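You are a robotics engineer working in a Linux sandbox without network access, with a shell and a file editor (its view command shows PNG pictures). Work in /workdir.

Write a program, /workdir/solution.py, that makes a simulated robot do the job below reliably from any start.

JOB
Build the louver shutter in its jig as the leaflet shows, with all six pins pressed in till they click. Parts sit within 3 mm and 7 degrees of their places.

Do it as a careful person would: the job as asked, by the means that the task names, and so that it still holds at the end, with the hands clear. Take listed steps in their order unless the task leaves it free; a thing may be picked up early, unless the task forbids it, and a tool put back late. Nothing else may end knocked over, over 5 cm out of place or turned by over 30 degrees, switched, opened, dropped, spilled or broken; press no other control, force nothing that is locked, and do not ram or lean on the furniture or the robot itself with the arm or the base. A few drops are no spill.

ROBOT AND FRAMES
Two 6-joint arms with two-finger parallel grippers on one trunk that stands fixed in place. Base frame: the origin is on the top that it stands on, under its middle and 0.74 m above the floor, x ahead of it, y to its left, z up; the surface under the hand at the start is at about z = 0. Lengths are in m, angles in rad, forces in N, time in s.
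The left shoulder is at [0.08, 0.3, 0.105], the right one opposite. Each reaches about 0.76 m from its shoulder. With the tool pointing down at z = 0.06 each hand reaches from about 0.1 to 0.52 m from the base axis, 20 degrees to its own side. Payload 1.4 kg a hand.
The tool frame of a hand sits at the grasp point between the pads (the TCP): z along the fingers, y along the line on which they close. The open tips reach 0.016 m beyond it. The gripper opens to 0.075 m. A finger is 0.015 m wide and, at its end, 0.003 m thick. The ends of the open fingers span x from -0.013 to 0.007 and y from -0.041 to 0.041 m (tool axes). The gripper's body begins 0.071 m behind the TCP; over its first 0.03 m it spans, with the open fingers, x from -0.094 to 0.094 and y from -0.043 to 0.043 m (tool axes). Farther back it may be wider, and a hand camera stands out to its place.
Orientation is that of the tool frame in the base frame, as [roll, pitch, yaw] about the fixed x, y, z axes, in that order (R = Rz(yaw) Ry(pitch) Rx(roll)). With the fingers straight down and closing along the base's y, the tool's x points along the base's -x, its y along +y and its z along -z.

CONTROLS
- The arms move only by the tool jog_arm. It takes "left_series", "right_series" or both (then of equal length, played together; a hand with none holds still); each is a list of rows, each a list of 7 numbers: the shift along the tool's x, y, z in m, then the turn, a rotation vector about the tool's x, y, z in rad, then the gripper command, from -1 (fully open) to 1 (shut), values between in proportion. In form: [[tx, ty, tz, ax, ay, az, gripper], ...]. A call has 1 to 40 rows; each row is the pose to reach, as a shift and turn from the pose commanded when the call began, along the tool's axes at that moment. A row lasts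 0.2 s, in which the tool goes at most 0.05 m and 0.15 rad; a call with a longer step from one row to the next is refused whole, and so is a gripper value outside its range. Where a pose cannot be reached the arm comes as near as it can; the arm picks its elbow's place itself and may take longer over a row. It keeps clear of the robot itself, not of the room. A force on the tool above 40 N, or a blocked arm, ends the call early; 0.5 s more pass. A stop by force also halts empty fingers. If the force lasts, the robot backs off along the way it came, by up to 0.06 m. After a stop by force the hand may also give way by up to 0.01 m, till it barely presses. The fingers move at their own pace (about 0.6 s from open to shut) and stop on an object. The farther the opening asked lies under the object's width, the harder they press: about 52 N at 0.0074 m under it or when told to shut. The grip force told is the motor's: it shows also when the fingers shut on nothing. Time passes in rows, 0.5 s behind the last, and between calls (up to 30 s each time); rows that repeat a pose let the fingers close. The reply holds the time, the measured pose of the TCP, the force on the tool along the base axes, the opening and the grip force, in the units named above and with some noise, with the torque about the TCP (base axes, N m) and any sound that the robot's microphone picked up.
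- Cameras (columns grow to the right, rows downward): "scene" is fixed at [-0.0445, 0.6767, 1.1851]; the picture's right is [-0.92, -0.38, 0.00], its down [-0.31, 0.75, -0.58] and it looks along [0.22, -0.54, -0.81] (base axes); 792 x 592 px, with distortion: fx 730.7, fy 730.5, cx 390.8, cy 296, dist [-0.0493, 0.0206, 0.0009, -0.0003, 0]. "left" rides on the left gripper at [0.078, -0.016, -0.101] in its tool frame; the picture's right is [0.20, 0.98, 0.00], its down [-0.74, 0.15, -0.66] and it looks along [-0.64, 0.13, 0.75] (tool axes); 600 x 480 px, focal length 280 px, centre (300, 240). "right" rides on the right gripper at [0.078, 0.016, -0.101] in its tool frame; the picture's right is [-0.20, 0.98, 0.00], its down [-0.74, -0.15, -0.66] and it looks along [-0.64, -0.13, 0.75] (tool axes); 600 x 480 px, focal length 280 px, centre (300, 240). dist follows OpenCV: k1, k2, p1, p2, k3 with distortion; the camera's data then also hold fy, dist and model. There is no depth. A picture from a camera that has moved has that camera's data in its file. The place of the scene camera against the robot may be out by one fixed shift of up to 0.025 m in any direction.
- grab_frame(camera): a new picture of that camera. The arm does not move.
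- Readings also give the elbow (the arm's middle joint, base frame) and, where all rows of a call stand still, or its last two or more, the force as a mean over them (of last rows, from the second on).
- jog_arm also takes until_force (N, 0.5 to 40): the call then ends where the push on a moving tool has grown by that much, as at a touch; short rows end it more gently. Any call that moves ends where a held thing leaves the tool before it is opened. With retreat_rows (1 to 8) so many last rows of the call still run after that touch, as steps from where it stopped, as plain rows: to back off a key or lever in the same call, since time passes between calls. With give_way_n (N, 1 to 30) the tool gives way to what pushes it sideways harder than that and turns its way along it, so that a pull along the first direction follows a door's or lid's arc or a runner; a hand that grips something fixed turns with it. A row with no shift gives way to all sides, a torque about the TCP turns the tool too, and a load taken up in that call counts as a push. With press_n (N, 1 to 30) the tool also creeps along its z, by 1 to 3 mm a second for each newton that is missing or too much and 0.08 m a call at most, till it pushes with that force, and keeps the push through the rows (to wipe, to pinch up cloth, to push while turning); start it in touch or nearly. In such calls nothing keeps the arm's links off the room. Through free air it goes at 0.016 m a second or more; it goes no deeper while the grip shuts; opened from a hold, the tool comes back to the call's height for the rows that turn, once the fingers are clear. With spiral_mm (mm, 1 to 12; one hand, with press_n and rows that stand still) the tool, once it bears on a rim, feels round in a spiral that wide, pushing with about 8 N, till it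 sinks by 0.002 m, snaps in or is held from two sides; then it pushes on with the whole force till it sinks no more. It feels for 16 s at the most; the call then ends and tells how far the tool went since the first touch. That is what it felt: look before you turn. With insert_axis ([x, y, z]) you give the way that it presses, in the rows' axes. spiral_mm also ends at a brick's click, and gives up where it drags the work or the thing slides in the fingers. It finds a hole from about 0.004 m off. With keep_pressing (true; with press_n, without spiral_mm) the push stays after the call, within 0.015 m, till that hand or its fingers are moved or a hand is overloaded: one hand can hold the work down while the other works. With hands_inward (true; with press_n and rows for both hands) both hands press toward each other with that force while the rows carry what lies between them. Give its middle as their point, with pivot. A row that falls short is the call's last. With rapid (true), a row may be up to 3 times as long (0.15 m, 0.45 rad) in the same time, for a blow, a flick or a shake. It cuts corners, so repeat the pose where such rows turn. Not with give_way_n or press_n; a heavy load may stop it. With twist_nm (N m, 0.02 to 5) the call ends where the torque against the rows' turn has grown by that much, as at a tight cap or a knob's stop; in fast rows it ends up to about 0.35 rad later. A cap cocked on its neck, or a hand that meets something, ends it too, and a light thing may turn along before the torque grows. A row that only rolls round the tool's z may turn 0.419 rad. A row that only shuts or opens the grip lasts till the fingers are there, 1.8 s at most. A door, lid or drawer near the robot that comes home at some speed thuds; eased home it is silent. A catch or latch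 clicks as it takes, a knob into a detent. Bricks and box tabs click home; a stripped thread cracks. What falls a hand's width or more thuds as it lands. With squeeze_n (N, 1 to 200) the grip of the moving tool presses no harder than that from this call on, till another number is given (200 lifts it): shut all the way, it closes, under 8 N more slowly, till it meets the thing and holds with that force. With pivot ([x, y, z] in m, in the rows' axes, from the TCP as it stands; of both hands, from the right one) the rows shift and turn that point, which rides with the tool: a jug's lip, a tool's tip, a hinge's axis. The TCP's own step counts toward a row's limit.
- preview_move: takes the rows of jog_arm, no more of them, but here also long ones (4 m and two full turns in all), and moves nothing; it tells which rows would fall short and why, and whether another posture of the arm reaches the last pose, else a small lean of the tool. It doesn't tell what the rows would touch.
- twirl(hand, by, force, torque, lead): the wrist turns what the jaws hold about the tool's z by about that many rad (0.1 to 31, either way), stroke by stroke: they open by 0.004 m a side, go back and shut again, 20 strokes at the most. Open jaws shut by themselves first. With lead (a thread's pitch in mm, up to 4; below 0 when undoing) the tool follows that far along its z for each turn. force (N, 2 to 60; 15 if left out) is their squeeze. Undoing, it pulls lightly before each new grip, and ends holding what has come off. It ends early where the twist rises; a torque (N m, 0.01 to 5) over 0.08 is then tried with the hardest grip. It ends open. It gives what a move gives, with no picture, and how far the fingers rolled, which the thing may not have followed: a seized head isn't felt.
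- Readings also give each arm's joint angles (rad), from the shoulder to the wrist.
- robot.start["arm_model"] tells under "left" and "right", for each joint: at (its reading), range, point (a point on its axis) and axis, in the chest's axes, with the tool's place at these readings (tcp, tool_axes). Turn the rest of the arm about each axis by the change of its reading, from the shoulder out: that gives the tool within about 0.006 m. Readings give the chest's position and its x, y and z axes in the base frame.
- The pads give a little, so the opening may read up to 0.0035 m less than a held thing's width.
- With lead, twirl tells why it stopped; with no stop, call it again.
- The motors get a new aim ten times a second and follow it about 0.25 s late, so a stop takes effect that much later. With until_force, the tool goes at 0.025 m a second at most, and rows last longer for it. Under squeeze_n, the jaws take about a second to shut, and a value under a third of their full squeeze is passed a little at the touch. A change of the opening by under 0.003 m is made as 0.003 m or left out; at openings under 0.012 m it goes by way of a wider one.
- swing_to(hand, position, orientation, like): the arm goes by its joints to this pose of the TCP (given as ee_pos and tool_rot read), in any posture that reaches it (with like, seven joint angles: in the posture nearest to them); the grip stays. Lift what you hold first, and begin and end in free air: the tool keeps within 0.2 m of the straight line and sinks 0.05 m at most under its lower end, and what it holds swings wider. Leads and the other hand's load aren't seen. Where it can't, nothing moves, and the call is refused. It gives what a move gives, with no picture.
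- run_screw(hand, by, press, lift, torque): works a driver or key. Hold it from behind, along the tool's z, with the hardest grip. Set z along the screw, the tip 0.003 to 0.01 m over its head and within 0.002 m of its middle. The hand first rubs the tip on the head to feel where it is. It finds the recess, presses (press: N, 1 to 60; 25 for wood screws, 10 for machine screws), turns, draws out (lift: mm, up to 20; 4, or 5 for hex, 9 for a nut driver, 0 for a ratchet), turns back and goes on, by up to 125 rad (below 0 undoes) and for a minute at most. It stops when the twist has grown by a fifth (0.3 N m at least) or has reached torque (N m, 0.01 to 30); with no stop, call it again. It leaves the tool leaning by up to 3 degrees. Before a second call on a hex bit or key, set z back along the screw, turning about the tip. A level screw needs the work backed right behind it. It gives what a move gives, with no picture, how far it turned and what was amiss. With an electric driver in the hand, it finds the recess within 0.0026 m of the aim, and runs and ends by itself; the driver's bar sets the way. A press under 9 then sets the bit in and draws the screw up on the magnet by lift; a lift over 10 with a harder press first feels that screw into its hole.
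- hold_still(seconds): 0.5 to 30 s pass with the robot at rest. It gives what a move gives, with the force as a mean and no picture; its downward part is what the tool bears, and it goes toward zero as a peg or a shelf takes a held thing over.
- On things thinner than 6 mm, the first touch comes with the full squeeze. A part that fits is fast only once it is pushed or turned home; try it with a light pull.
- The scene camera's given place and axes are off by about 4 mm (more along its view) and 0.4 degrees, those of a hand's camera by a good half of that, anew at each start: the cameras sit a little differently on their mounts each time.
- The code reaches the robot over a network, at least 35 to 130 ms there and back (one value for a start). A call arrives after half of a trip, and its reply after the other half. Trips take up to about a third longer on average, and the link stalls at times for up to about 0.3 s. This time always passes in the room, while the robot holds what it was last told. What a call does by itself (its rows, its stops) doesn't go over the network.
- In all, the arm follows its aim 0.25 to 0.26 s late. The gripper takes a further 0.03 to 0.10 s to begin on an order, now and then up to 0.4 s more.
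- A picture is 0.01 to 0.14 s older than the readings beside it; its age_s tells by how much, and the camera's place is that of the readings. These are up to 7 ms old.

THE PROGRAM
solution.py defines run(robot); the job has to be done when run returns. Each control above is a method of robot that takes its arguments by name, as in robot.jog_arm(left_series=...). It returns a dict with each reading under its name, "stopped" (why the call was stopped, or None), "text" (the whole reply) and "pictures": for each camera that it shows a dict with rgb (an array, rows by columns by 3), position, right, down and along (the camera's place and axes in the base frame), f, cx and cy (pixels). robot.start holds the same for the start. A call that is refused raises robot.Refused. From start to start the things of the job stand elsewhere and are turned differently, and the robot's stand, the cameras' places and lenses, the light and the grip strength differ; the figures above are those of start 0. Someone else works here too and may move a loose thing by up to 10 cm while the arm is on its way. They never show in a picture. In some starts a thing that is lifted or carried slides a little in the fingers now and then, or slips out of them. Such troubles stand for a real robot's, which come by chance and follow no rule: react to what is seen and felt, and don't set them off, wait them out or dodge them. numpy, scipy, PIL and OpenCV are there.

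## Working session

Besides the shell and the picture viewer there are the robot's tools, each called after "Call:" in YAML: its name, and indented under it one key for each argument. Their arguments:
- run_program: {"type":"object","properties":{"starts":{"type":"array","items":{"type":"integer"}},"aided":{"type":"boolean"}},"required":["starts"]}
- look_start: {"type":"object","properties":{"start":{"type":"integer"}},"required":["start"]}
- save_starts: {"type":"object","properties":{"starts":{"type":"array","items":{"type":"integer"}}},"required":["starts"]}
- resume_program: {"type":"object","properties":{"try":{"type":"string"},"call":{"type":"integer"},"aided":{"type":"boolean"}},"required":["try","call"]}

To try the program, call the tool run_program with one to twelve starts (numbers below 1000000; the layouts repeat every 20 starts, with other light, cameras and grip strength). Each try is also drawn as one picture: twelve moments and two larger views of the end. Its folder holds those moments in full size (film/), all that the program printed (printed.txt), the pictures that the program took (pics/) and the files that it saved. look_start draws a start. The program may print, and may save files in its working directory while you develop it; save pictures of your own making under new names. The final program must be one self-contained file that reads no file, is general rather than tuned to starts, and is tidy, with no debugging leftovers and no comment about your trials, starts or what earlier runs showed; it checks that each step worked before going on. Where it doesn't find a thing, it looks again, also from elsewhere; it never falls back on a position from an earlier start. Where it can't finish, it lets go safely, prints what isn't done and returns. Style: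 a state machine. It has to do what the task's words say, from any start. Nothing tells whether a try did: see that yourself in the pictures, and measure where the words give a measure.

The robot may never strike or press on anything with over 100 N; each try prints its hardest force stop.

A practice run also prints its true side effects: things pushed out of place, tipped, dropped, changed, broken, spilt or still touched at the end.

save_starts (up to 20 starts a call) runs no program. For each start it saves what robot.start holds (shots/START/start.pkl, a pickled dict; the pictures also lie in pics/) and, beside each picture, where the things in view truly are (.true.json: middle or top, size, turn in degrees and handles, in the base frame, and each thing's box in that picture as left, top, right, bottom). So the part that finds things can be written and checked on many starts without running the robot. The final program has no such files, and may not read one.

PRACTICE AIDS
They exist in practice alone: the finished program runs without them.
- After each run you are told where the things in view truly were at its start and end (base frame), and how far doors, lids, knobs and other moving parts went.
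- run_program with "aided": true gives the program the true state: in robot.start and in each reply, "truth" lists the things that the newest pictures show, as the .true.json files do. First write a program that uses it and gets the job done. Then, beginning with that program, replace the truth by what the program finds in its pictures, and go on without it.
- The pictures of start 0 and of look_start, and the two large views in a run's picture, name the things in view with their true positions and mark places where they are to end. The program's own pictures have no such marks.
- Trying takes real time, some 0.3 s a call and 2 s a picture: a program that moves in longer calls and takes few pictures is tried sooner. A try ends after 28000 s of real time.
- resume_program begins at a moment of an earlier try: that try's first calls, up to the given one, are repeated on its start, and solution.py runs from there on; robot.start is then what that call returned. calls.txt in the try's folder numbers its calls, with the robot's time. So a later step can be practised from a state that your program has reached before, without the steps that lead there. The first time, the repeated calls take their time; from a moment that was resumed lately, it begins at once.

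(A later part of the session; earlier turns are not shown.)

```bash
mkdir -p /workdir/src; cd /workdir/src; cat > a_geometry.py <<'E'
import cv2
import numpy as np
from scipy.ndimage import gaussian_filter1d, maximum_filter1d
from scipy.spatial.transform import Rotation

MM = 0.001
DEG = np.pi / 180
X, Y, Z = np.eye(3)
DOWN = np.diag([-1.0, 1.0, -1.0])


# ---------------------------------------------------------------- rigid motions

def turn(vector):
    return cv2.Rodrigues(np.asarray(vector, float))[0]


def turn_of(matrix):
    return Rotation.from_matrix(matrix).as_rotvec()


def unit(v):
    return v / np.maximum(np.linalg.norm(v, axis=-1, keepdims=True), 1e-12)


def pose(position=(0, 0, 0), rotation=None):
    T = np.eye(4)
    T[:3, 3] = position
    if rotation is not None:
        T[:3, :3] = rotation
    return T


def inverse(T):
    return pose(-T[:3, :3].T @ T[:3, 3], T[:3, :3].T)


def apply(T, points):
    return np.asarray(points) @ T[:3, :3].T + T[:3, 3]


def shifted(T, vector):
    return pose(T[:3, 3] + vector, T[:3, :3])


def about(point, delta):
    """The motion that turns by delta[3:] about a point and shifts it by delta[:3]."""
    R = turn(delta[3:])
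    return pose(point - R @ point + delta[:3], R)


def gap(A, B):
    """Shift and turn that take pose A to pose B."""
    return np.r_[B[:3, 3] - A[:3, 3], turn_of(B[:3, :3] @ A[:3, :3].T)]


def between(A, B, share):
    return about(A[:3, 3], share * gap(A, B)) @ A


def spread(shift, tilt, axes=None):
    """Covariance of a pose from its deviations in mm and degrees along the given axes."""
    C = np.diag(np.r_[np.broadcast_to(shift, 3) * MM, np.broadcast_to(tilt, 3) * DEG] ** 2)
    B = np.kron(np.eye(2), np.eye(3) if axes is None else axes)
    return B @ C @ B.T


def upright(yaw=0.0, pitch=0.0):
    """Fingers down, camera behind them as seen along yaw; pitch swings the fingertips ahead."""
    return turn(yaw * Z) @ turn(-pitch * Y) @ DOWN


# ---------------------------------------------------------------- solids

WOOD, CREAM, GREY, BLUE = range(4)          # in the order of rising blueness


class Shape:
    """Boxes that hide things and points along edges that a camera can find (given in mm)."""

    def __init__(self, material):
        self.material = material
        self.boxes = np.zeros((0, 2, 3))
        self.edges = np.zeros((0, 5, 3))    # point, direction, the two faces' normals, extras

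    def add_edge(self, start, end, face, other_face, recess=False, step=3.0):
        start, end = np.array(start, float), np.array(end, float)
        count = max(int(np.linalg.norm(end - start) / step), 1)
        rows = np.zeros((count, 5, 3))
        rows[:, 0] = (start + np.outer((np.arange(count) + 0.5) / count, end - start)) * MM
        rows[:, 1:4] = unit(end - start), face, other_face
        rows[:, 4, 0], rows[:, 4, 1], rows[:, 4, 2] = recess, np.arange(count), step * MM
        self.edges = np.concatenate([self.edges, rows])
        return self

    def add_box(self, x, y, z, edges=True, top_only=False):
        span = np.sort(np.array([x, y, z], float), axis=1)
        self.boxes = np.concatenate([self.boxes, span.T[None] * MM])
        for axis in range(3 if edges else 0):
            a, b = sorted(((axis + 1) % 3, (axis + 2) % 3))
            for i, j in ((0, 0), (0, 1), (1, 0), (1, 1)):
                if top_only and (b != 2 or j == 0):
                    continue
                ends = np.zeros((2, 3))
                ends[:, axis], ends[:, a], ends[:, b] = span[axis], span[a, i], span[b, j]
                self.add_edge(*ends, np.eye(3)[b] * (2 * j - 1), np.eye(3)[a] * (2 * i - 1))
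        return self

    def add_hole(self, centre, radius, face=Z):
        for angle in np.arange(12) * np.pi / 6:
            out = np.cos(angle) * X + np.sin(angle) * Y
            point, along = np.array(centre) + radius * out, np.cross(Z, out)
            self.add_edge(point - along, point + along, face, -out, recess=True)
        return self


class Body:
    def __init__(self, kind, shape, place=None):
        self.kind, self.shape = kind, shape
        self.pose = np.eye(4) if place is None else place
E
cat > ../tmp/jig0.py <<'E'
from a_geometry import *
D0=dict(board_x0=-124,board_x1=241,board_y=452,board_z=12,fw=100,fl=185,ft=41.5,fi=68,slot_x=77,pocket=14.3,pocket_x=77,pocket_z=15,
 end_y=155,end_z=44,end_x=68,hx=84,hy=170,hr=3.1,lipL=128.5,lipR=-42,pitch=24.5,
 bx=162,by=-320,bw=45,bl=75,bz=28,bhx=25,bhy=50,bhr=3.3,rack_x=55,rack_w=8,rack_y0=227.5,rack_y1=432.5,rack_z=23,
 slat_l=76,slat_t=2.5,slat_h=15.5,slat_z=27.5,rail_l=76,rail_w=14,rail_h=13,rail_z=35,strip_l=185,strip_w=16,strip_h=3.5,strip_z=27.5,strip_hr=3.3,
 stop_z=26,stop_x0=101,stop_x1=115,stop_y0=105,stop_y1=155,estop_y0=186,estop_y1=200,estop_x0=49,estop_x1=89,
 rsup_y=50,rsup_w=5,rsup_x=25,rsup_z=22,ssup_y=120,ssup_w=5,ssup_x0=126,ssup_x1=232,ssup_z=24,rail_x=162,rail_y=320,s1x=147,s2x=211,slat_x=0)
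def build(D):
    globals().update(D)
    wood=Shape(WOOD).add_box((board_x0,board_x1),(-board_y,board_y),(0,board_z),top_only=True)
    wood.add_box((bx-bw,bx+bw),(by-bl,by+bl),(board_z,bz),top_only=True)
    frame=Shape(BLUE)
    for s in (-1,1):
        for k in (-1,0,1): wood.add_hole((bx+s*bhx,by+k*bhy,bz),bhr); frame.add_hole((s*hx,k*hy,ft),hr)
        wood.add_box((rail_x-rsup_x,rail_x+rsup_x),(rail_y+s*rsup_y-rsup_w,rail_y+s*rsup_y+rsup_w),(board_z,rsup_z),top_only=True)
        wood.add_box((ssup_x0,ssup_x1),(s*ssup_y-ssup_w,s*ssup_y+ssup_w),(board_z,ssup_z),top_only=True)
        for t in (-1,1):
            wood.add_box((t*rack_x-rack_w,t*rack_x+rack_w),(s*rack_y0,s*rack_y1),(board_z,rack_z),top_only=True)
            wood.add_box((t*stop_x0,t*stop_x1),(s*stop_y0,s*stop_y1),(board_z,stop_z),top_only=True)
            wood.add_box((t*estop_x0,t*estop_x1),(s*estop_y0,s*estop_y1),(board_z,stop_z),top_only=True)
            frame.add_edge((s*fi,t*fl,ft),(s*fw,t*fl,ft),Z,t*Y)
            frame.add_edge((s*fi,t*pocket,ft),(s*pocket_x,t*pocket,ft),Z,-t*Y,recess=True)
            frame.add_edge((s*fw,t*fl,board_z),(s*fw,t*fl,ft),s*X,t*Y)
            frame.add_edge((-end_x,s*(end_y,fl)[t>0],end_z),(end_x,s*(end_y,fl)[t>0],end_z),Z,s*t*Y)
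            frame.add_edge((-fi,s*(end_y,fl)[t>0],board_z),(fi,s*(end_y,fl)[t>0],board_z),-Z,s*t*Y)
        frame.add_box((s*fi,s*fw),(-fl,fl),(board_z,ft),edges=False).add_box((-end_x,end_x),(s*end_y,s*fl),(board_z,end_z),edges=False)
        frame.add_edge((s*fw,-fl,ft),(s*fw,fl,ft),Z,s*X).add_edge((s*fw,-fl,board_z),(s*fw,fl,board_z),-Z,s*X).add_edge((s*fi,-end_y,board_z),(s*fi,end_y,board_z),-Z,-s*X)
        frame.add_edge((s*pocket_x,-pocket,ft),(s*pocket_x,pocket,ft),Z,-s*X,recess=True)
        lips=[l-pitch*k for l in (lipL,lipR) for k in range(5)]
        for i,lip in enumerate(lips):
            frame.add_edge((s*fi,lip,ft),(s*slot_x,lip,ft),Z,-Y,recess=True,step=2.5).add_edge((s*slot_x,lip,ft),(s*slot_x,lip-7,ft),Z,-s*X,recess=True)
            frame.add_edge((s*fi,lip+1,ft),(s*fi,lip+(10,25)[i%5==0],ft),Z,-s*X,step=2.5)
    B=[Body('jig',wood),Body('frame',frame)]
    slat=Shape(CREAM).add_box((-slat_l,slat_l),(-slat_t,slat_t),(-slat_h,slat_h))
    B+=[Body('slat',slat,pose(np.array([slat_x,s*(250+40*k),slat_z])*MM)) for s in (-1,1) for k in range(5)]
    B.append(Body('rail',Shape(BLUE).add_box((-rail_w,rail_w),(-rail_l,rail_l),(-rail_h,rail_h)),pose(np.array([rail_x,rail_y,rail_z])*MM)))
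    strip=Shape(BLUE).add_box((-strip_w,strip_w),(-strip_l,strip_l),(-strip_h,strip_h))
    for k in (-1,0,1): strip.add_hole((0,k*hy,strip_h),strip_hr)
    B+=[Body('strip',strip,pose(np.array([x,0,strip_z])*MM)) for x in (s1x,s2x)]
    return B
E
cat > c_vision.py <<'E'


# ---------------------------------------------------------------- pictures

class View:
    """A picture with the pose of its camera and the mask of what the own hand hides."""

    def __init__(self, picture, camera, hidden=None):
        self.rgb = picture["rgb"].astype(np.float32)
        self.focal, self.centre = picture["f"], np.array([picture["cx"], picture["cy"]])
        self.size = np.array(self.rgb.shape[1::-1])
        self.camera = camera
        self.hidden = np.zeros(self.rgb.shape[:2], bool) if hidden is None else hidden

    @property
    def eye(self):
        return self.camera[:3, 3]

    def project(self, points):
        q = (np.asarray(points) - self.eye) @ self.camera[:3, :3]
        return q[..., :2] / np.maximum(q[..., 2:], 1e-3) * self.focal + self.centre

    def rays(self, pixels):
        q = (np.asarray(pixels) - self.centre) / self.focal
        return unit(np.concatenate([q, np.ones_like(q[..., :1])], -1) @ self.camera[:3, :3].T)

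    def on_level(self, pixels, height):
        rays = self.rays(pixels)
        return self.eye + rays * (height - self.eye[2]) / np.minimum(rays[..., 2:], -1e-3)

    def shows(self, pixels, border=4):
        inside = np.all((pixels >= border) & (pixels < self.size - 1 - border), axis=-1)
        cells = np.clip(pixels + 0.5, 0, self.size - 1).astype(int)
        return inside & ~self.hidden[cells[..., 1], cells[..., 0]]

    def sample(self, image, pixels):
        grid = np.asarray(pixels, np.float32)
        return cv2.remap(image, grid[..., 0], grid[..., 1], cv2.INTER_LINEAR, borderMode=cv2.BORDER_REPLICATE)

    def motion_of(self, points, normals, pivot):
        """Pixels that points travel along picture normals for a shift, and a turn about pivot."""
        q = (points - self.eye) @ self.camera[:3, :3]
        slope = np.c_[normals, -np.sum(normals * q[:, :2], 1) / q[:, 2]] * self.focal / q[:, 2:]
        slope = slope @ self.camera[:3, :3].T
        return np.c_[slope, np.cross(points - pivot, slope)]


def cast(eye, rays, bodies):
    """Range and material of what each ray meets first; the table is behind everything."""
    reach = np.where(rays[:, 2] < -1e-3, -eye[2] / np.minimum(rays[:, 2], -1e-3), 9.0)
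    material = np.full(len(rays), GREY)
    for body in bodies:
        origin = (eye - body.pose[:3, 3]) @ body.pose[:3, :3]
        local = rays @ body.pose[:3, :3]
        rate = (1 / np.where(np.abs(local) < 1e-9, 1e-9, local)).T
        for low, high in body.shape.boxes:
            a, b = (low - origin)[:, None] * rate, (high - origin)[:, None] * rate
            enter, leave = np.minimum(a, b).max(0), np.maximum(a, b).min(0)
            hit = (enter < leave) & (enter > 0) & (enter < reach)
            reach[hit], material[hit] = enter[hit], body.shape.material
    return reach, material


class Outline:
    """Edge points that a view should show: where, which way is across, and what changes there.

    bluer and brighter tell the sign of the change along the normal (0: not known)."""

    def __init__(self, view, points, directions, inward):
        self.points, self.pixels = points, view.project(points)
        along = unit(view.project(points + 1e-4 * directions) - self.pixels)
        self.normals = np.c_[-along[:, 1], along[:, 0]]
        side = np.sum((view.project(points + 1e-4 * inward) - self.pixels) * self.normals, 1)
        self.normals[side > 0] *= -1
        self.bluer, self.brighter = np.zeros(len(points)), -np.ones(len(points))
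        self.source = np.arange(len(points))

    def keep(self, chosen):
        for name, value in vars(self).items():
            setattr(self, name, value[chosen])
        return self


def outline_of(view, bodies, scene):
    """The edges of the bodies that the scene and the hand leave in sight."""
    rows = np.concatenate([np.concatenate([apply(b.pose, b.shape.edges[:, :1]), b.shape.edges[:, 1:4] @ b.pose[:3, :3].T,
                                           b.shape.edges[:, 4:]], 1) for b in bodies])
    own = np.concatenate([np.full(len(b.shape.edges), b.shape.material) for b in bodies])
    points, directions, first, second, extras = rows.transpose(1, 0, 2)
    sight = unit(view.eye - points)
    facing = np.c_[np.sum(first * sight, 1), np.sum(second * sight, 1)]
    pixels = view.project(points)
    spacing = np.linalg.norm(view.project(points + extras[:, 2:] * directions) - pixels, axis=1)
    stride = np.ceil(4 / np.maximum(spacing, 0.1))
    chosen = np.flatnonzero((facing.max(1) > 0.1) & view.shows(pixels) & (extras[:, 1] % stride == 0) & (spacing > 0.7))
    points, directions, first, second, extras, facing, own = (
        a[chosen] for a in (points, directions, first, second, extras, facing, own))
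    crease = facing.min(1) > 0
    swap = np.where(crease, second[:, 2] > first[:, 2], facing[:, 1] > facing[:, 0]) & (extras[:, 0] == 0)
    face, other = np.where(swap[:, None], second, first), np.where(swap[:, None], first, second)
    line = Outline(view, points, directions, -other)
    line.source = chosen
    probes = np.concatenate([line.pixels + step * line.normals for step in (0, -2, 2)])
    reach, material = (a.reshape(3, -1) for a in cast(view.eye, view.rays(probes), scene))
    distance = np.linalg.norm(points - view.eye, axis=1)
    clear = (reach[0] > distance - 1.5 * MM) & ((material[1] == own) | (reach[1] > distance + 3 * MM))
    clear &= (reach[2] > distance - 10 * MM) | (material[2] == own)
    line.bluer = np.where(crease | (extras[:, 0] > 0), 0, np.sign(material[2] - own))
    lit = face[:, 2] - np.where(crease, other[:, 2], 0) > 0.3
    pale = (own == CREAM) & (material[2] == GREY)
    line.bluer[pale] = 0
    line.brighter = np.where(line.bluer == 0, -1.0, 0.0)
    covered = (extras[:, 0] > 0) & (material[2] == CREAM) & (own != CREAM)
    return line.keep(clear & ~covered & ((line.bluer != 0) | lit))


def edge_peaks(view, line, reach):
    """Strength and exact place of every fitting edge within reach across each outline point."""
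    steps = np.arange(-reach - 2, reach + 3)
    across = line.pixels[:, None] + steps[:, None] * line.normals[:, None]
    along = np.c_[line.normals[:, 1], -line.normals[:, 0]][:, None]
    colour = sum(view.sample(view.rgb, across + s * along) for s in (-1.2, 0, 1.2)) / 3
    change = colour[:, 2:] - colour[:, :-2]
    size = np.linalg.norm(change, axis=2)
    tone = np.log(colour + 8)
    tone = tone[:, 2:] - tone[:, :-2]
    blue, bright = tone[..., 2] - tone[..., 0], tone.mean(2)
    fits = np.where(line.bluer[:, None] != 0, 1.5 * blue * line.bluer[:, None],
                    np.where(line.brighter[:, None] != 0, bright * line.brighter[:, None], np.linalg.norm(tone, axis=2) / 2))
    before, here, after = size[:, :-2], size[:, 1:-1], size[:, 2:]
    fits = np.maximum(fits[:, 1:-1] - 0.025, 0)
    strength = fits / (fits + 0.08) * (here >= before) * (here > after) * view.shows(across[:, 2:-2], 1)
    return strength, steps[2:-2] + 0.5 * (before - after) / np.minimum(before - 2 * here + after, -1e-6)


def best_guess(strength, motion, covariance, start, random):
    """The motion within the covariance that brings most outline points onto edges."""
    reach = strength.shape[1] // 2
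    some = random.permutation(len(strength))[:350]
    root = np.linalg.cholesky(covariance + 1e-14 * np.eye(6))
    slopes = motion[some] @ root
    width = np.sqrt(np.mean(np.sum(slopes ** 2, 1)))
    best = np.linalg.solve(root, start)[None]
    scale = 1.3
    while True:
        blur = max(0.3 * width * scale, 0.9)
        table = maximum_filter1d(strength[some], 1 + 2 * int(blur / 2), axis=1)
        table = np.minimum(gaussian_filter1d(table, blur, axis=1) * 2.5 * blur / (1 + 2 * int(blur / 2)), 1)
        table = np.pad(table, ((0, 0), (1, 1)))
        trials = np.concatenate([best, best[random.integers(len(best), size=2500)] + scale * random.normal(size=(2500, 6))])
        cells = np.clip(np.rint(trials @ slopes.T) + reach + 1, 0, 2 * reach + 2).astype(int)
        score = table[np.arange(len(some)), cells].mean(1) - 0.004 * np.sum(trials ** 2, 1)
        best = trials[np.argsort(-score)[:25]]
        if width * scale < 1.5:
            return root @ best[0]
        scale *= 0.55


def settle_on(strength, offsets, motion, covariance, bias, delta):
    """Robust least squares from a guess; gives the motion, its information and the points' weights."""
    prior = np.linalg.inv(covariance)
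    rows = np.arange(len(strength))
    for width in (2.0, 1.5, 1.0, 0.8, 0.8):
        liking = strength * np.exp(-0.5 * ((offsets - (motion @ delta)[:, None]) / (1.5 * width)) ** 2)
        chosen = liking.argmax(1)
        found = offsets[rows, chosen]
        weight = strength[rows, chosen] / (1 + ((found - motion @ delta) / width) ** 2) ** 2
        information = motion.T @ (motion * weight[:, None])
        delta = np.linalg.solve(information + prior, motion.T @ (weight * found) - prior @ bias)
    return delta, information, weight


class Match:
    """Result of laying an outline on a picture."""

    def __init__(self, motion=None, information=None, weight=np.zeros(0), line=None):
        self.motion = np.eye(4) if motion is None else motion
        self.information = np.zeros((6, 6)) if information is None else information
        self.weight, self.line = weight, line
        self.count = int(np.sum(weight > 0.15))
        self.share = self.count / max(len(weight), 1)


def align(view, trace, covariance, pivot):
    """The rigid motion that brings an outline onto the picture; trace(motion) draws the outline."""
    random = np.random.default_rng(0)
    total, match = np.zeros(6), Match()
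    for stage in range(3):
        line = trace(about(pivot, total))
        if len(line.points) < 6:
            return Match()
        motion = view.motion_of(line.points, line.normals, pivot + total[:3])
        width = np.percentile(np.sqrt(np.sum(motion @ covariance * motion, 1)), 85)
        searching = stage == 0 or stage == 1 and width > 8
        reach = int(np.clip(3 * width / (1 + 3 * stage), 5, 70)) if searching else 4
        strength, offsets = edge_peaks(view, line, reach)
        delta = best_guess(strength, motion, covariance / (1 + 15 * stage), np.zeros(6), random) if searching else np.zeros(6)
        delta, information, weight = settle_on(strength, offsets, motion, covariance, total, delta)
        total = np.r_[total[:3] + delta[:3], turn_of(turn(delta[3:]) @ turn(total[3:]))]
        match = Match(about(pivot, total), information, weight, line)
    return match


def moved(bodies, motion):
    return [Body(b.kind, b.shape, motion @ b.pose) for b in bodies]


def locate_camera(view, landmarks, others, carried, covariance):
    """Corrects the view's camera by the landmarks; what is carried rides with the camera."""
    start, eye = view.camera, view.eye.copy()

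    def trace(motion):
        view.camera = inverse(motion) @ start
        line = outline_of(view, landmarks, landmarks + others + moved(carried, inverse(motion)))
        line.points = apply(motion, line.points)
        view.camera = start
        return line

    match = align(view, trace, covariance, eye)
    view.camera = inverse(match.motion) @ start
    return match


def locate_body(view, body, others, covariance, pivot=None):
    """Finds a body near its believed pose; the match's motion takes it to where it is."""
    def trace(motion):
        shown = moved([body], motion)
        return outline_of(view, shown, shown + others)

    return align(view, trace, covariance, body.pose[:3, 3] if pivot is None else pivot)
E
cat > ../tmp/dev.py <<'E'
import sys,glob,pickle,time
sys.path[:0]=['/workdir/src','/workdir/tmp']
for f in sorted(glob.glob('/workdir/src/[a-y]_*.py')): exec(compile(open(f).read(),f,'exec'))
np.set_printoptions(precision=3,suppress=True,linewidth=200)
def draw(view,lines,sc=2):
    im=cv2.resize(view.rgb[:,:,::-1].astype(np.uint8),None,fx=sc,fy=sc,interpolation=cv2.INTER_CUBIC)
    e=cv2.resize(cv2.morphologyEx(view.hidden.astype(np.uint8),cv2.MORPH_GRADIENT,np.ones((2,2))),None,fx=sc,fy=sc); im[e>0]=(0,200,200)
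    for m in lines:
        if m.line is None: continue
        for p,w in zip(m.line.pixels,m.weight):
            cv2.circle(im,tuple(int(v) for v in ((p+.5)*sc-.5)*8),8,(0,255,0) if w>0.15 else (0,0,255),-1,cv2.LINE_AA,3)
    return im[::-1,::-1].copy()
def tile(ims,cols,out):
    ims=list(ims)
    while len(ims)%cols: ims.append(np.zeros_like(ims[0]))
    cv2.imwrite(out,np.vstack([np.hstack(ims[i:i+cols]) for i in range(0,len(ims),cols)]))
E
cat > ../tmp/t9.py <<'E'
from dev import *
import an, jig0
C=pickle.load(open('cams.pkl','rb'))
L=pickle.load(open('../runs/004_start2/log.pkl','rb'))
B=jig0.build(jig0.D0)
mask={}
for h in ('left','right'):
    st=np.array([g['pictures'][h]['rgb'].max(2) for hh,p,R,r,g in L if hh==h])
    m=(np.percentile(st,80,axis=0)<105).astype(np.uint8); mask[h]=cv2.dilate(m,np.ones((9,9)))>0
out=[];V=[]
for i,(h,p,R,r,g) in enumerate(L):
    c=C[i]; v=View(g['pictures'][h],pose(c.p-[0.284,0.045,0],c.R),mask[h]); T0=v.camera.copy()
    t=time.time(); m=locate_camera(v,B,[],[],spread(2,0.5)); d=gap(T0,v.camera)
    print(i,len(m.weight),round(m.share,2),(d[:3]*1000).round(1),np.degrees(d[3:]).round(2),round(time.time()-t,2),end=' | ' if i%2==0 else '\n')
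    V.append((h,v))
    if i in (1,15,30,42): out.append(draw(v,[m],1.6))
tile(out,2,'a.png'); pickle.dump(V,open('views.pkl','wb'))
E
cd ../tmp; python3 t9.py
```

```text
0 1056 0.9 [-1.7  0.9 -0.1] [-0.13 -0.29 -0.06] 0.09 | 1 1018 0.84 [-1.8 -0.7 -2.7] [-0.16 -0.31  0.22] 0.08
2 996 0.92 [-1.   1.2 -0.6] [-0.22 -0.28 -0.1 ] 0.09 | 3 1027 0.83 [-3.1  0.  -2.5] [-0.22 -0.87  0.03] 0.08
4 863 0.94 [-1.5  0.6 -1.5] [-0.12 -0.51 -0.05] 0.07 | 5 889 0.87 [-0.8  1.9 -1. ] [-0.44 -0.37  0.01] 0.07
6 945 0.87 [0.2 0.8 0.6] [-0.12  0.15 -0.04] 0.07 | 7 583 0.9 [0.5 0.4 0.7] [-0.    0.27 -0.01] 0.06
8 768 0.81 [-1.4 -1.3 -0.6] [ 0.41 -0.18 -0.08] 0.07 | 9 801 0.72 [-1.  -1.5 -0.4] [ 0.48 -0.11 -0.01] 0.07
10 641 0.66 [-0.4 -6.6 -2.4] [-0.72  0.26  0.02] 0.06 | 11 510 0.7 [-0.3 -6.3 -3.1] [-1.03  0.2  -0.04] 0.06
12 765 0.8 [-1.4 -0.6 -0.4] [ 0.11 -0.34  0.15] 0.07 | 13 855 0.85 [-2.1  0.5 -2.8] [-0.42  0.05  0.39] 0.07
14 1100 0.8 [ 0.4 -1.2 -1.1] [ 0.07 -0.37  0.02] 0.08 | 15 1150 0.77 [-0.2  0.1  0.1] [-0.05  0.01  0.1 ] 0.08
16 980 0.81 [ 0.5 -0.3 -0.6] [0.18 0.1  0.13] 0.08 | 17 442 0.83 [1.7 0.4 0.4] [0.01 0.51 0.04] 0.06
18 358 0.85 [1.7 0.4 0.3] [ 0.07  0.59 -0.03] 0.05 | 19 967 0.78 [ 1.6 -0.3 -1.4] [0.41 0.46 0.09] 0.08
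20 672 0.73 [ 2.  -0.2 -1. ] [ 0.15  0.59 -0.23] 0.06 | 21 782 0.66 [ 2.5  0.1 -1.6] [-0.15  0.31 -0.  ] 0.07
22 1010 0.83 [ 0.6 -1.6 -1.5] [ 0.51 -0.13  0.26] 0.08 | 23 1019 0.87 [-1.7 -1.  -0.3] [ 0.18 -0.29  0.08] 0.08
24 1075 0.82 [-1.3 -1.  -0.4] [ 0.22 -0.15  0.08] 0.08 | 25 939 0.93 [-1.1 -1.1 -0.7] [ 0.13 -0.3   0.11] 0.08
26 944 0.84 [-1.6 -1.2 -3.3] [ 0.47 -0.45 -0.05] 0.08 | 27 766 0.92 [-1.1 -0.  -2.1] [-0.01 -0.54 -0.05] 0.07
28 994 0.96 [-0.8 -0.  -0.4] [ 0.03 -0.21 -0.02] 0.08 | 29 848 0.9 [-1.2 -1.4 -1.1] [ 0.22 -0.4   0.12] 0.07
30 926 0.88 [-0.6 -0.2 -0.7] [-0.01 -0.21  0.02] 0.08 | 31 562 0.91 [-0.3  0.5  0.1] [-0.15 -0.01 -0.1 ] 0.08
32 858 0.81 [-1.6 -0.3  0.1] [ 0.12 -0.21  0.14] 0.08 | 33 815 0.78 [-1.6  0.   0.3] [ 0.05 -0.24  0.08] 0.08
34 610 0.72 [-1.2 -0.6  0.3] [ 0.22 -0.19  0.18] 0.07 | 35 548 0.7 [-0.9 -0.8 -0.2] [ 0.21 -0.03 -0.12] 0.06
36 868 0.84 [-1.3 -0.  -0.7] [-0.09 -0.34  0.1 ] 0.08 | 37 845 0.82 [-0.7 -1.1 -0.2] [ 0.21 -0.09  0.14] 0.07
38 1040 0.78 [-1.8  0.8  0.3] [-0.08 -0.51  0.07] 0.08 | 39 1024 0.77 [-1.9  0.6 -0.2] [-0.13 -0.38 -0.08] 0.08
40 909 0.77 [-2.6  1.9 -1.1] [-0.36 -0.39  0.04] 0.07 | 41 423 0.9 [-1.1 -0.4  0.1] [-0.04 -0.04  0.32] 0.06
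42 359 0.89 [-1.7  1.5  2.3] [ 0.06 -0.05  0.08] 0.05 | 43 904 0.75 [-1.   3.4 -2.9] [-0.58  0.09  0.09] 0.08
44 610 0.68 [-0.7  1.5 -2.1] [0.58 0.   0.16] 0.06 | 45 785 0.65 [-2.2  0.7  0.7] [ 0.3  -0.56 -0.08] 0.07
46 970 0.72 [-2.   2.   1.5] [-0.26 -0.35  0.13] 0.08 | 
```

View /workdir/tmp/a.png

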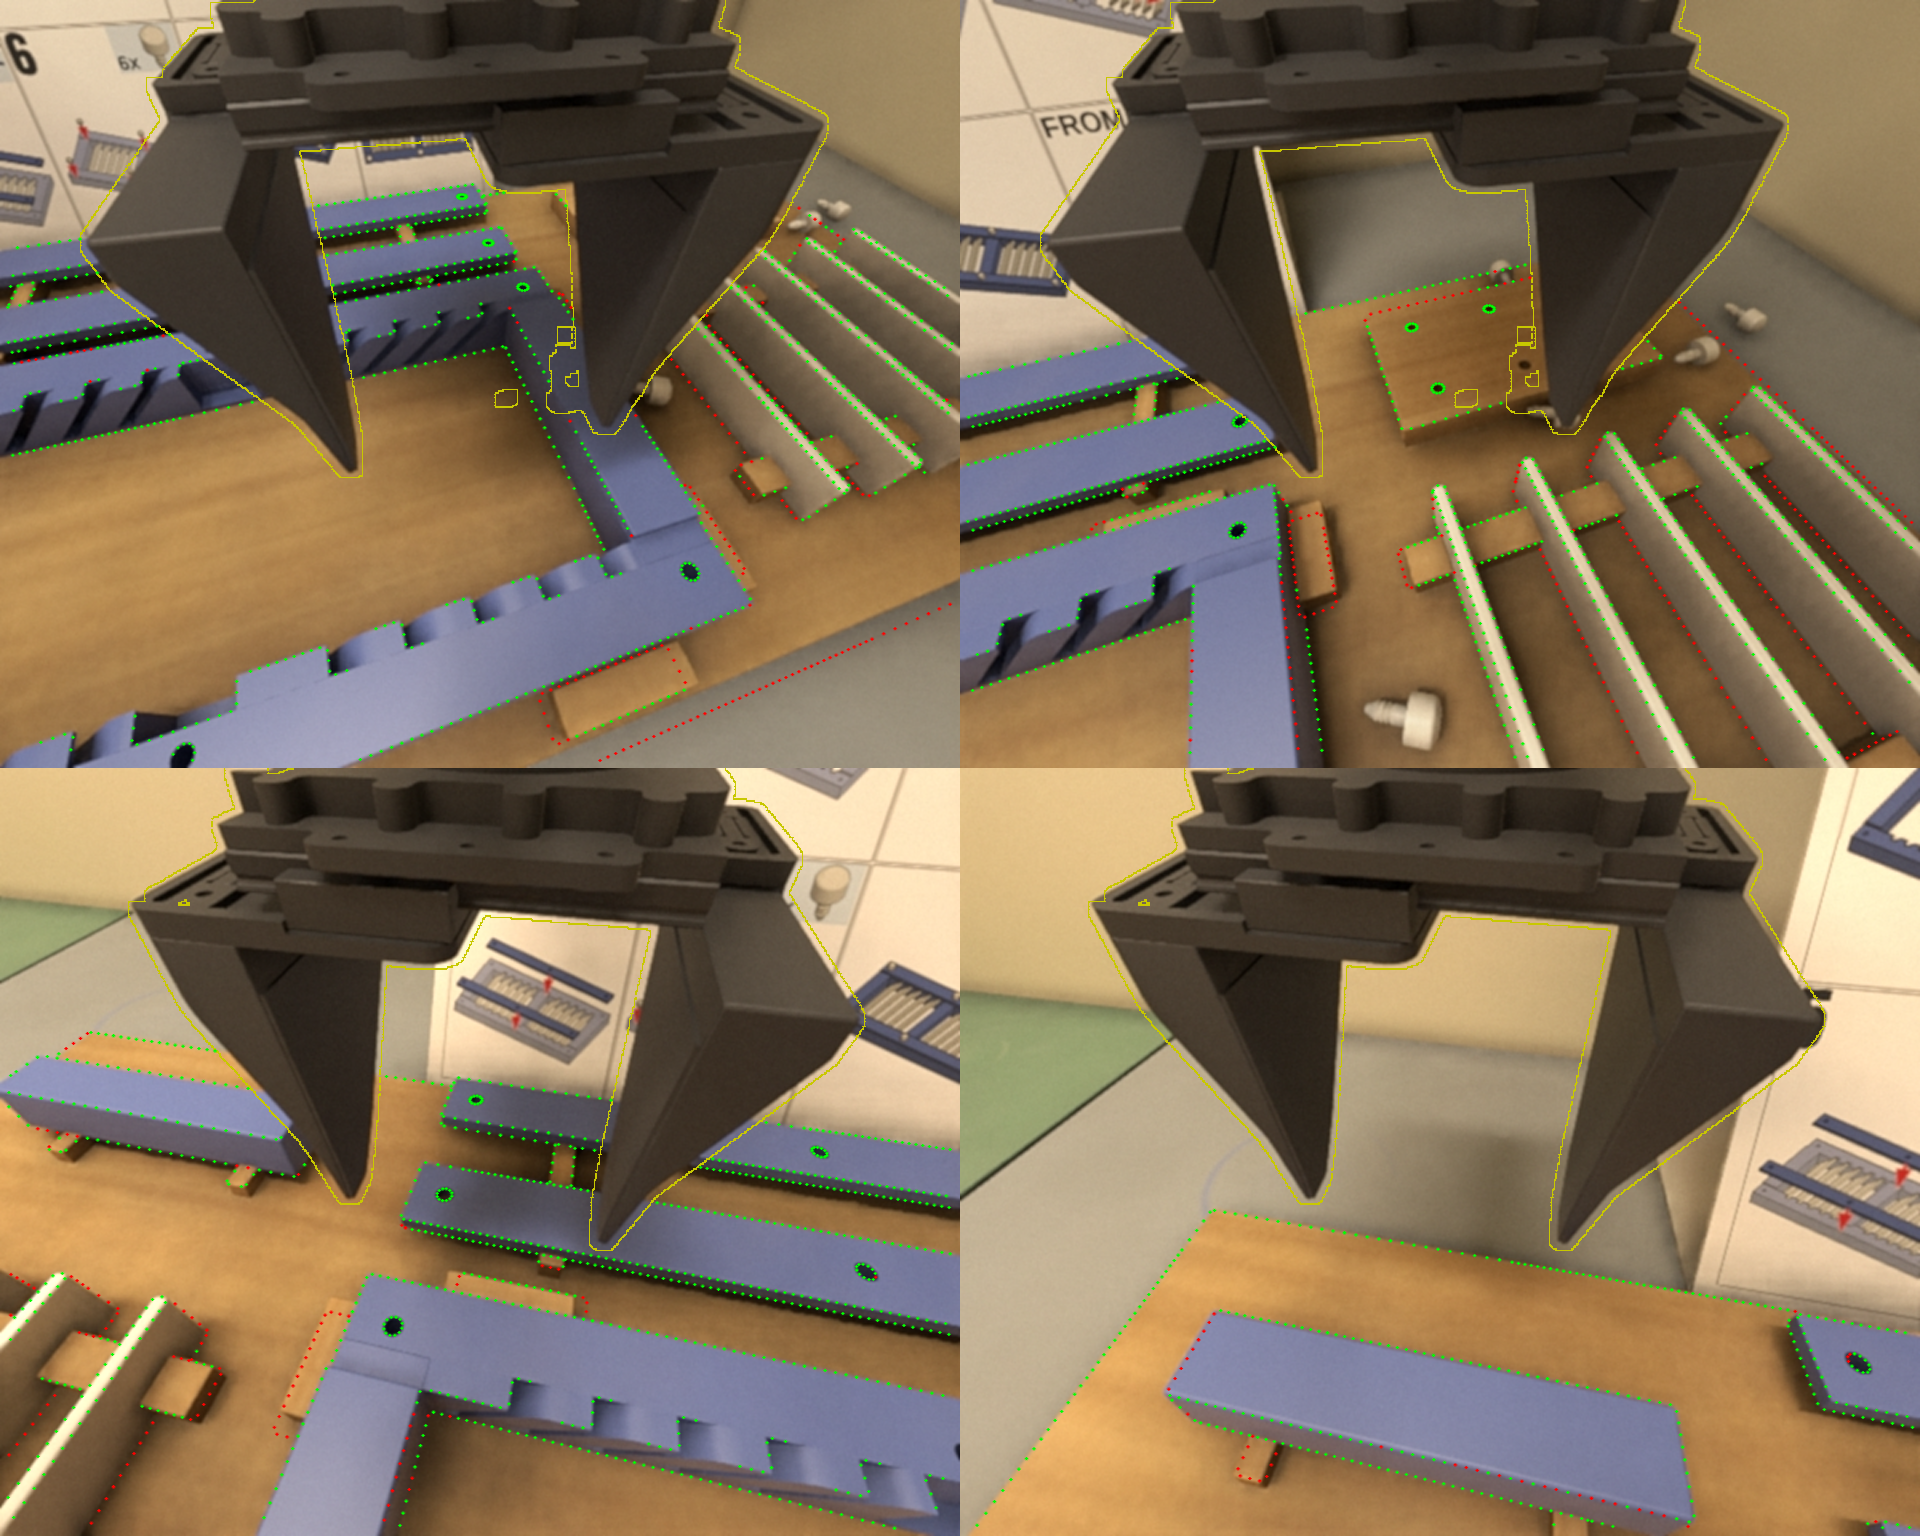

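```bash
cd /workdir/tmp; cat > t10.py <<'E'
from dev import *
import jig0
V=pickle.load(open('views.pkl','rb'))
D=dict(jig0.D0); D.update(board_x0=-119,stop_y0=110,stop_y1=160,estop_x0=54,estop_x1=94,rack_y0=230,rack_y1=430,rack_z=24,board_y=450)
r=np.random.default_rng(1); D={k:v+r.uniform(0.002,0.004) for k,v in D.items()}
names=list(D); P0=np.array([D[k] for k in names])
sig=np.array([dict(board_z=0.02,strip_l=0.05,s1x=0.2,s2x=0.2,slat_x=0.1,rail_x=0.2,rail_y=0.2,strip_z=0.2,slat_z=0.2,rail_z=0.2).get(k,4) for k in names])
def pts(D):
    B=jig0.build(D); return np.concatenate([apply(b.pose,b.shape.edges[:,0]) for b in B]),B
for it,(reach,width) in enumerate([(10,4),(10,3),(8,2),(6,1.5),(4,1),(4,0.7),(4,0.6),(4,0.5)]):
    p0,B=pts(D); dP=np.stack([(pts({**D,k:D[k]+1e-5})[0]-p0)/1e-5 for k in names],-1)
    n=len(names); H=np.diag(1/sig**2); g=-(np.array([D[k] for k in names])-P0)/sig**2; keep=[]; cnt=[]
    for h,v in V:
        line=outline_of(v,B,B); S,off=edge_peaks(v,line,reach)
        k=(S*np.exp(-0.5*(off/(1.5*width))**2)).argmax(1); rows=np.arange(len(k)); f=off[rows,k]; w=S[rows,k]/(1+(f/width)**2)**2
        J=v.motion_of(line.points,line.normals,v.eye); A=np.einsum('ni,nik->nk',J[:,:3],dP[line.source])
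        Hc=J.T@(J*w[:,None])+np.linalg.inv(spread(5,2)); Hx=J.T@(A*w[:,None]); gc=J.T@(w*f)
        H+=A.T@(A*w[:,None])-Hx.T@np.linalg.solve(Hc,Hx); g+=A.T@(w*f)-Hx.T@np.linalg.solve(Hc,gc); keep.append((Hc,Hx,gc)); cnt.append((np.mean((np.abs(f)<0.7)&(S[rows,k]>0.1)),np.median(np.abs(f))))
    d=np.linalg.solve(H,g)
    for k,x in zip(names,d): D[k]+=x
    for (h,v),(Hc,Hx,gc) in zip(V,keep): v.camera=inverse(about(v.eye,np.linalg.solve(Hc,gc-Hx@d)))@v.camera
    print(np.mean(cnt,0))
print({k:round(float(v),2) for k,v in D.items()})
pickle.dump((D,V),open('ba.pkl','wb'))
E
python3 t10.py
```

```text
[0.771 0.285]
[0.921 0.16 ]
[0.921 0.159]
[0.922 0.157]
[0.923 0.155]
[0.921 0.152]
[0.92  0.149]
[0.918 0.146]
{'board_x0': -117.47, 'board_x1': 240.76, 'board_y': 449.05, 'board_z': 12.01, 'fw': 100.12, 'fl': 184.92, 'ft': 40.7, 'fi': 67.94, 'slot_x': 76.86, 'pocket': 14.26, 'pocket_x': 76.86, 'pocket_z': 15.0, 'end_y': 155.12, 'end_z': 44.4, 'end_x': 68.0, 'hx': 84.01, 'hy': 170.02, 'hr': 2.96, 'lipL': 128.54, 'lipR': -41.92, 'pitch': 24.49, 'bx': 161.82, 'by': -320.05, 'bw': 45.02, 'bl': 75.03, 'bz': 27.71, 'bhx': 24.97, 'bhy': 49.97, 'bhr': 3.21, 'rack_x': 54.95, 'rack_w': 7.87, 'rack_y0': 230.14, 'rack_y1': 429.85, 'rack_z': 24.34, 'slat_l': 75.88, 'slat_t': 2.43, 'slat_h': 14.48, 'slat_z': 27.71, 'rail_l': 75.85, 'rail_w': 13.81, 'rail_h': 12.12, 'rail_z': 34.77, 'strip_l': 185.0, 'strip_w': 16.12, 'strip_h': 3.23, 'strip_z': 27.28, 'strip_hr': 3.51, 'stop_z': 25.36, 'stop_x0': 101.42, 'stop_x1': 114.88, 'stop_y0': 110.16, 'stop_y1': 159.76, 'estop_y0': 186.3, 'estop_y1': 200.88, 'estop_x0': 55.1, 'estop_x1': 94.72, 'rsup_y': 49.95, 'rsup_w': 4.91, 'rsup_x': 25.02, 'rsup_z': 21.45, 'ssup_y': 119.99, 'ssup_w': 5.02, 'ssup_x0': 126.81, 'ssup_x1': 232.0, 'ssup_z': 23.39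, 'rail_x': 161.76, 'rail_y': 320.02, 's1x': 146.97, 's2x': 210.88, 'slat_x': -0.1}
```

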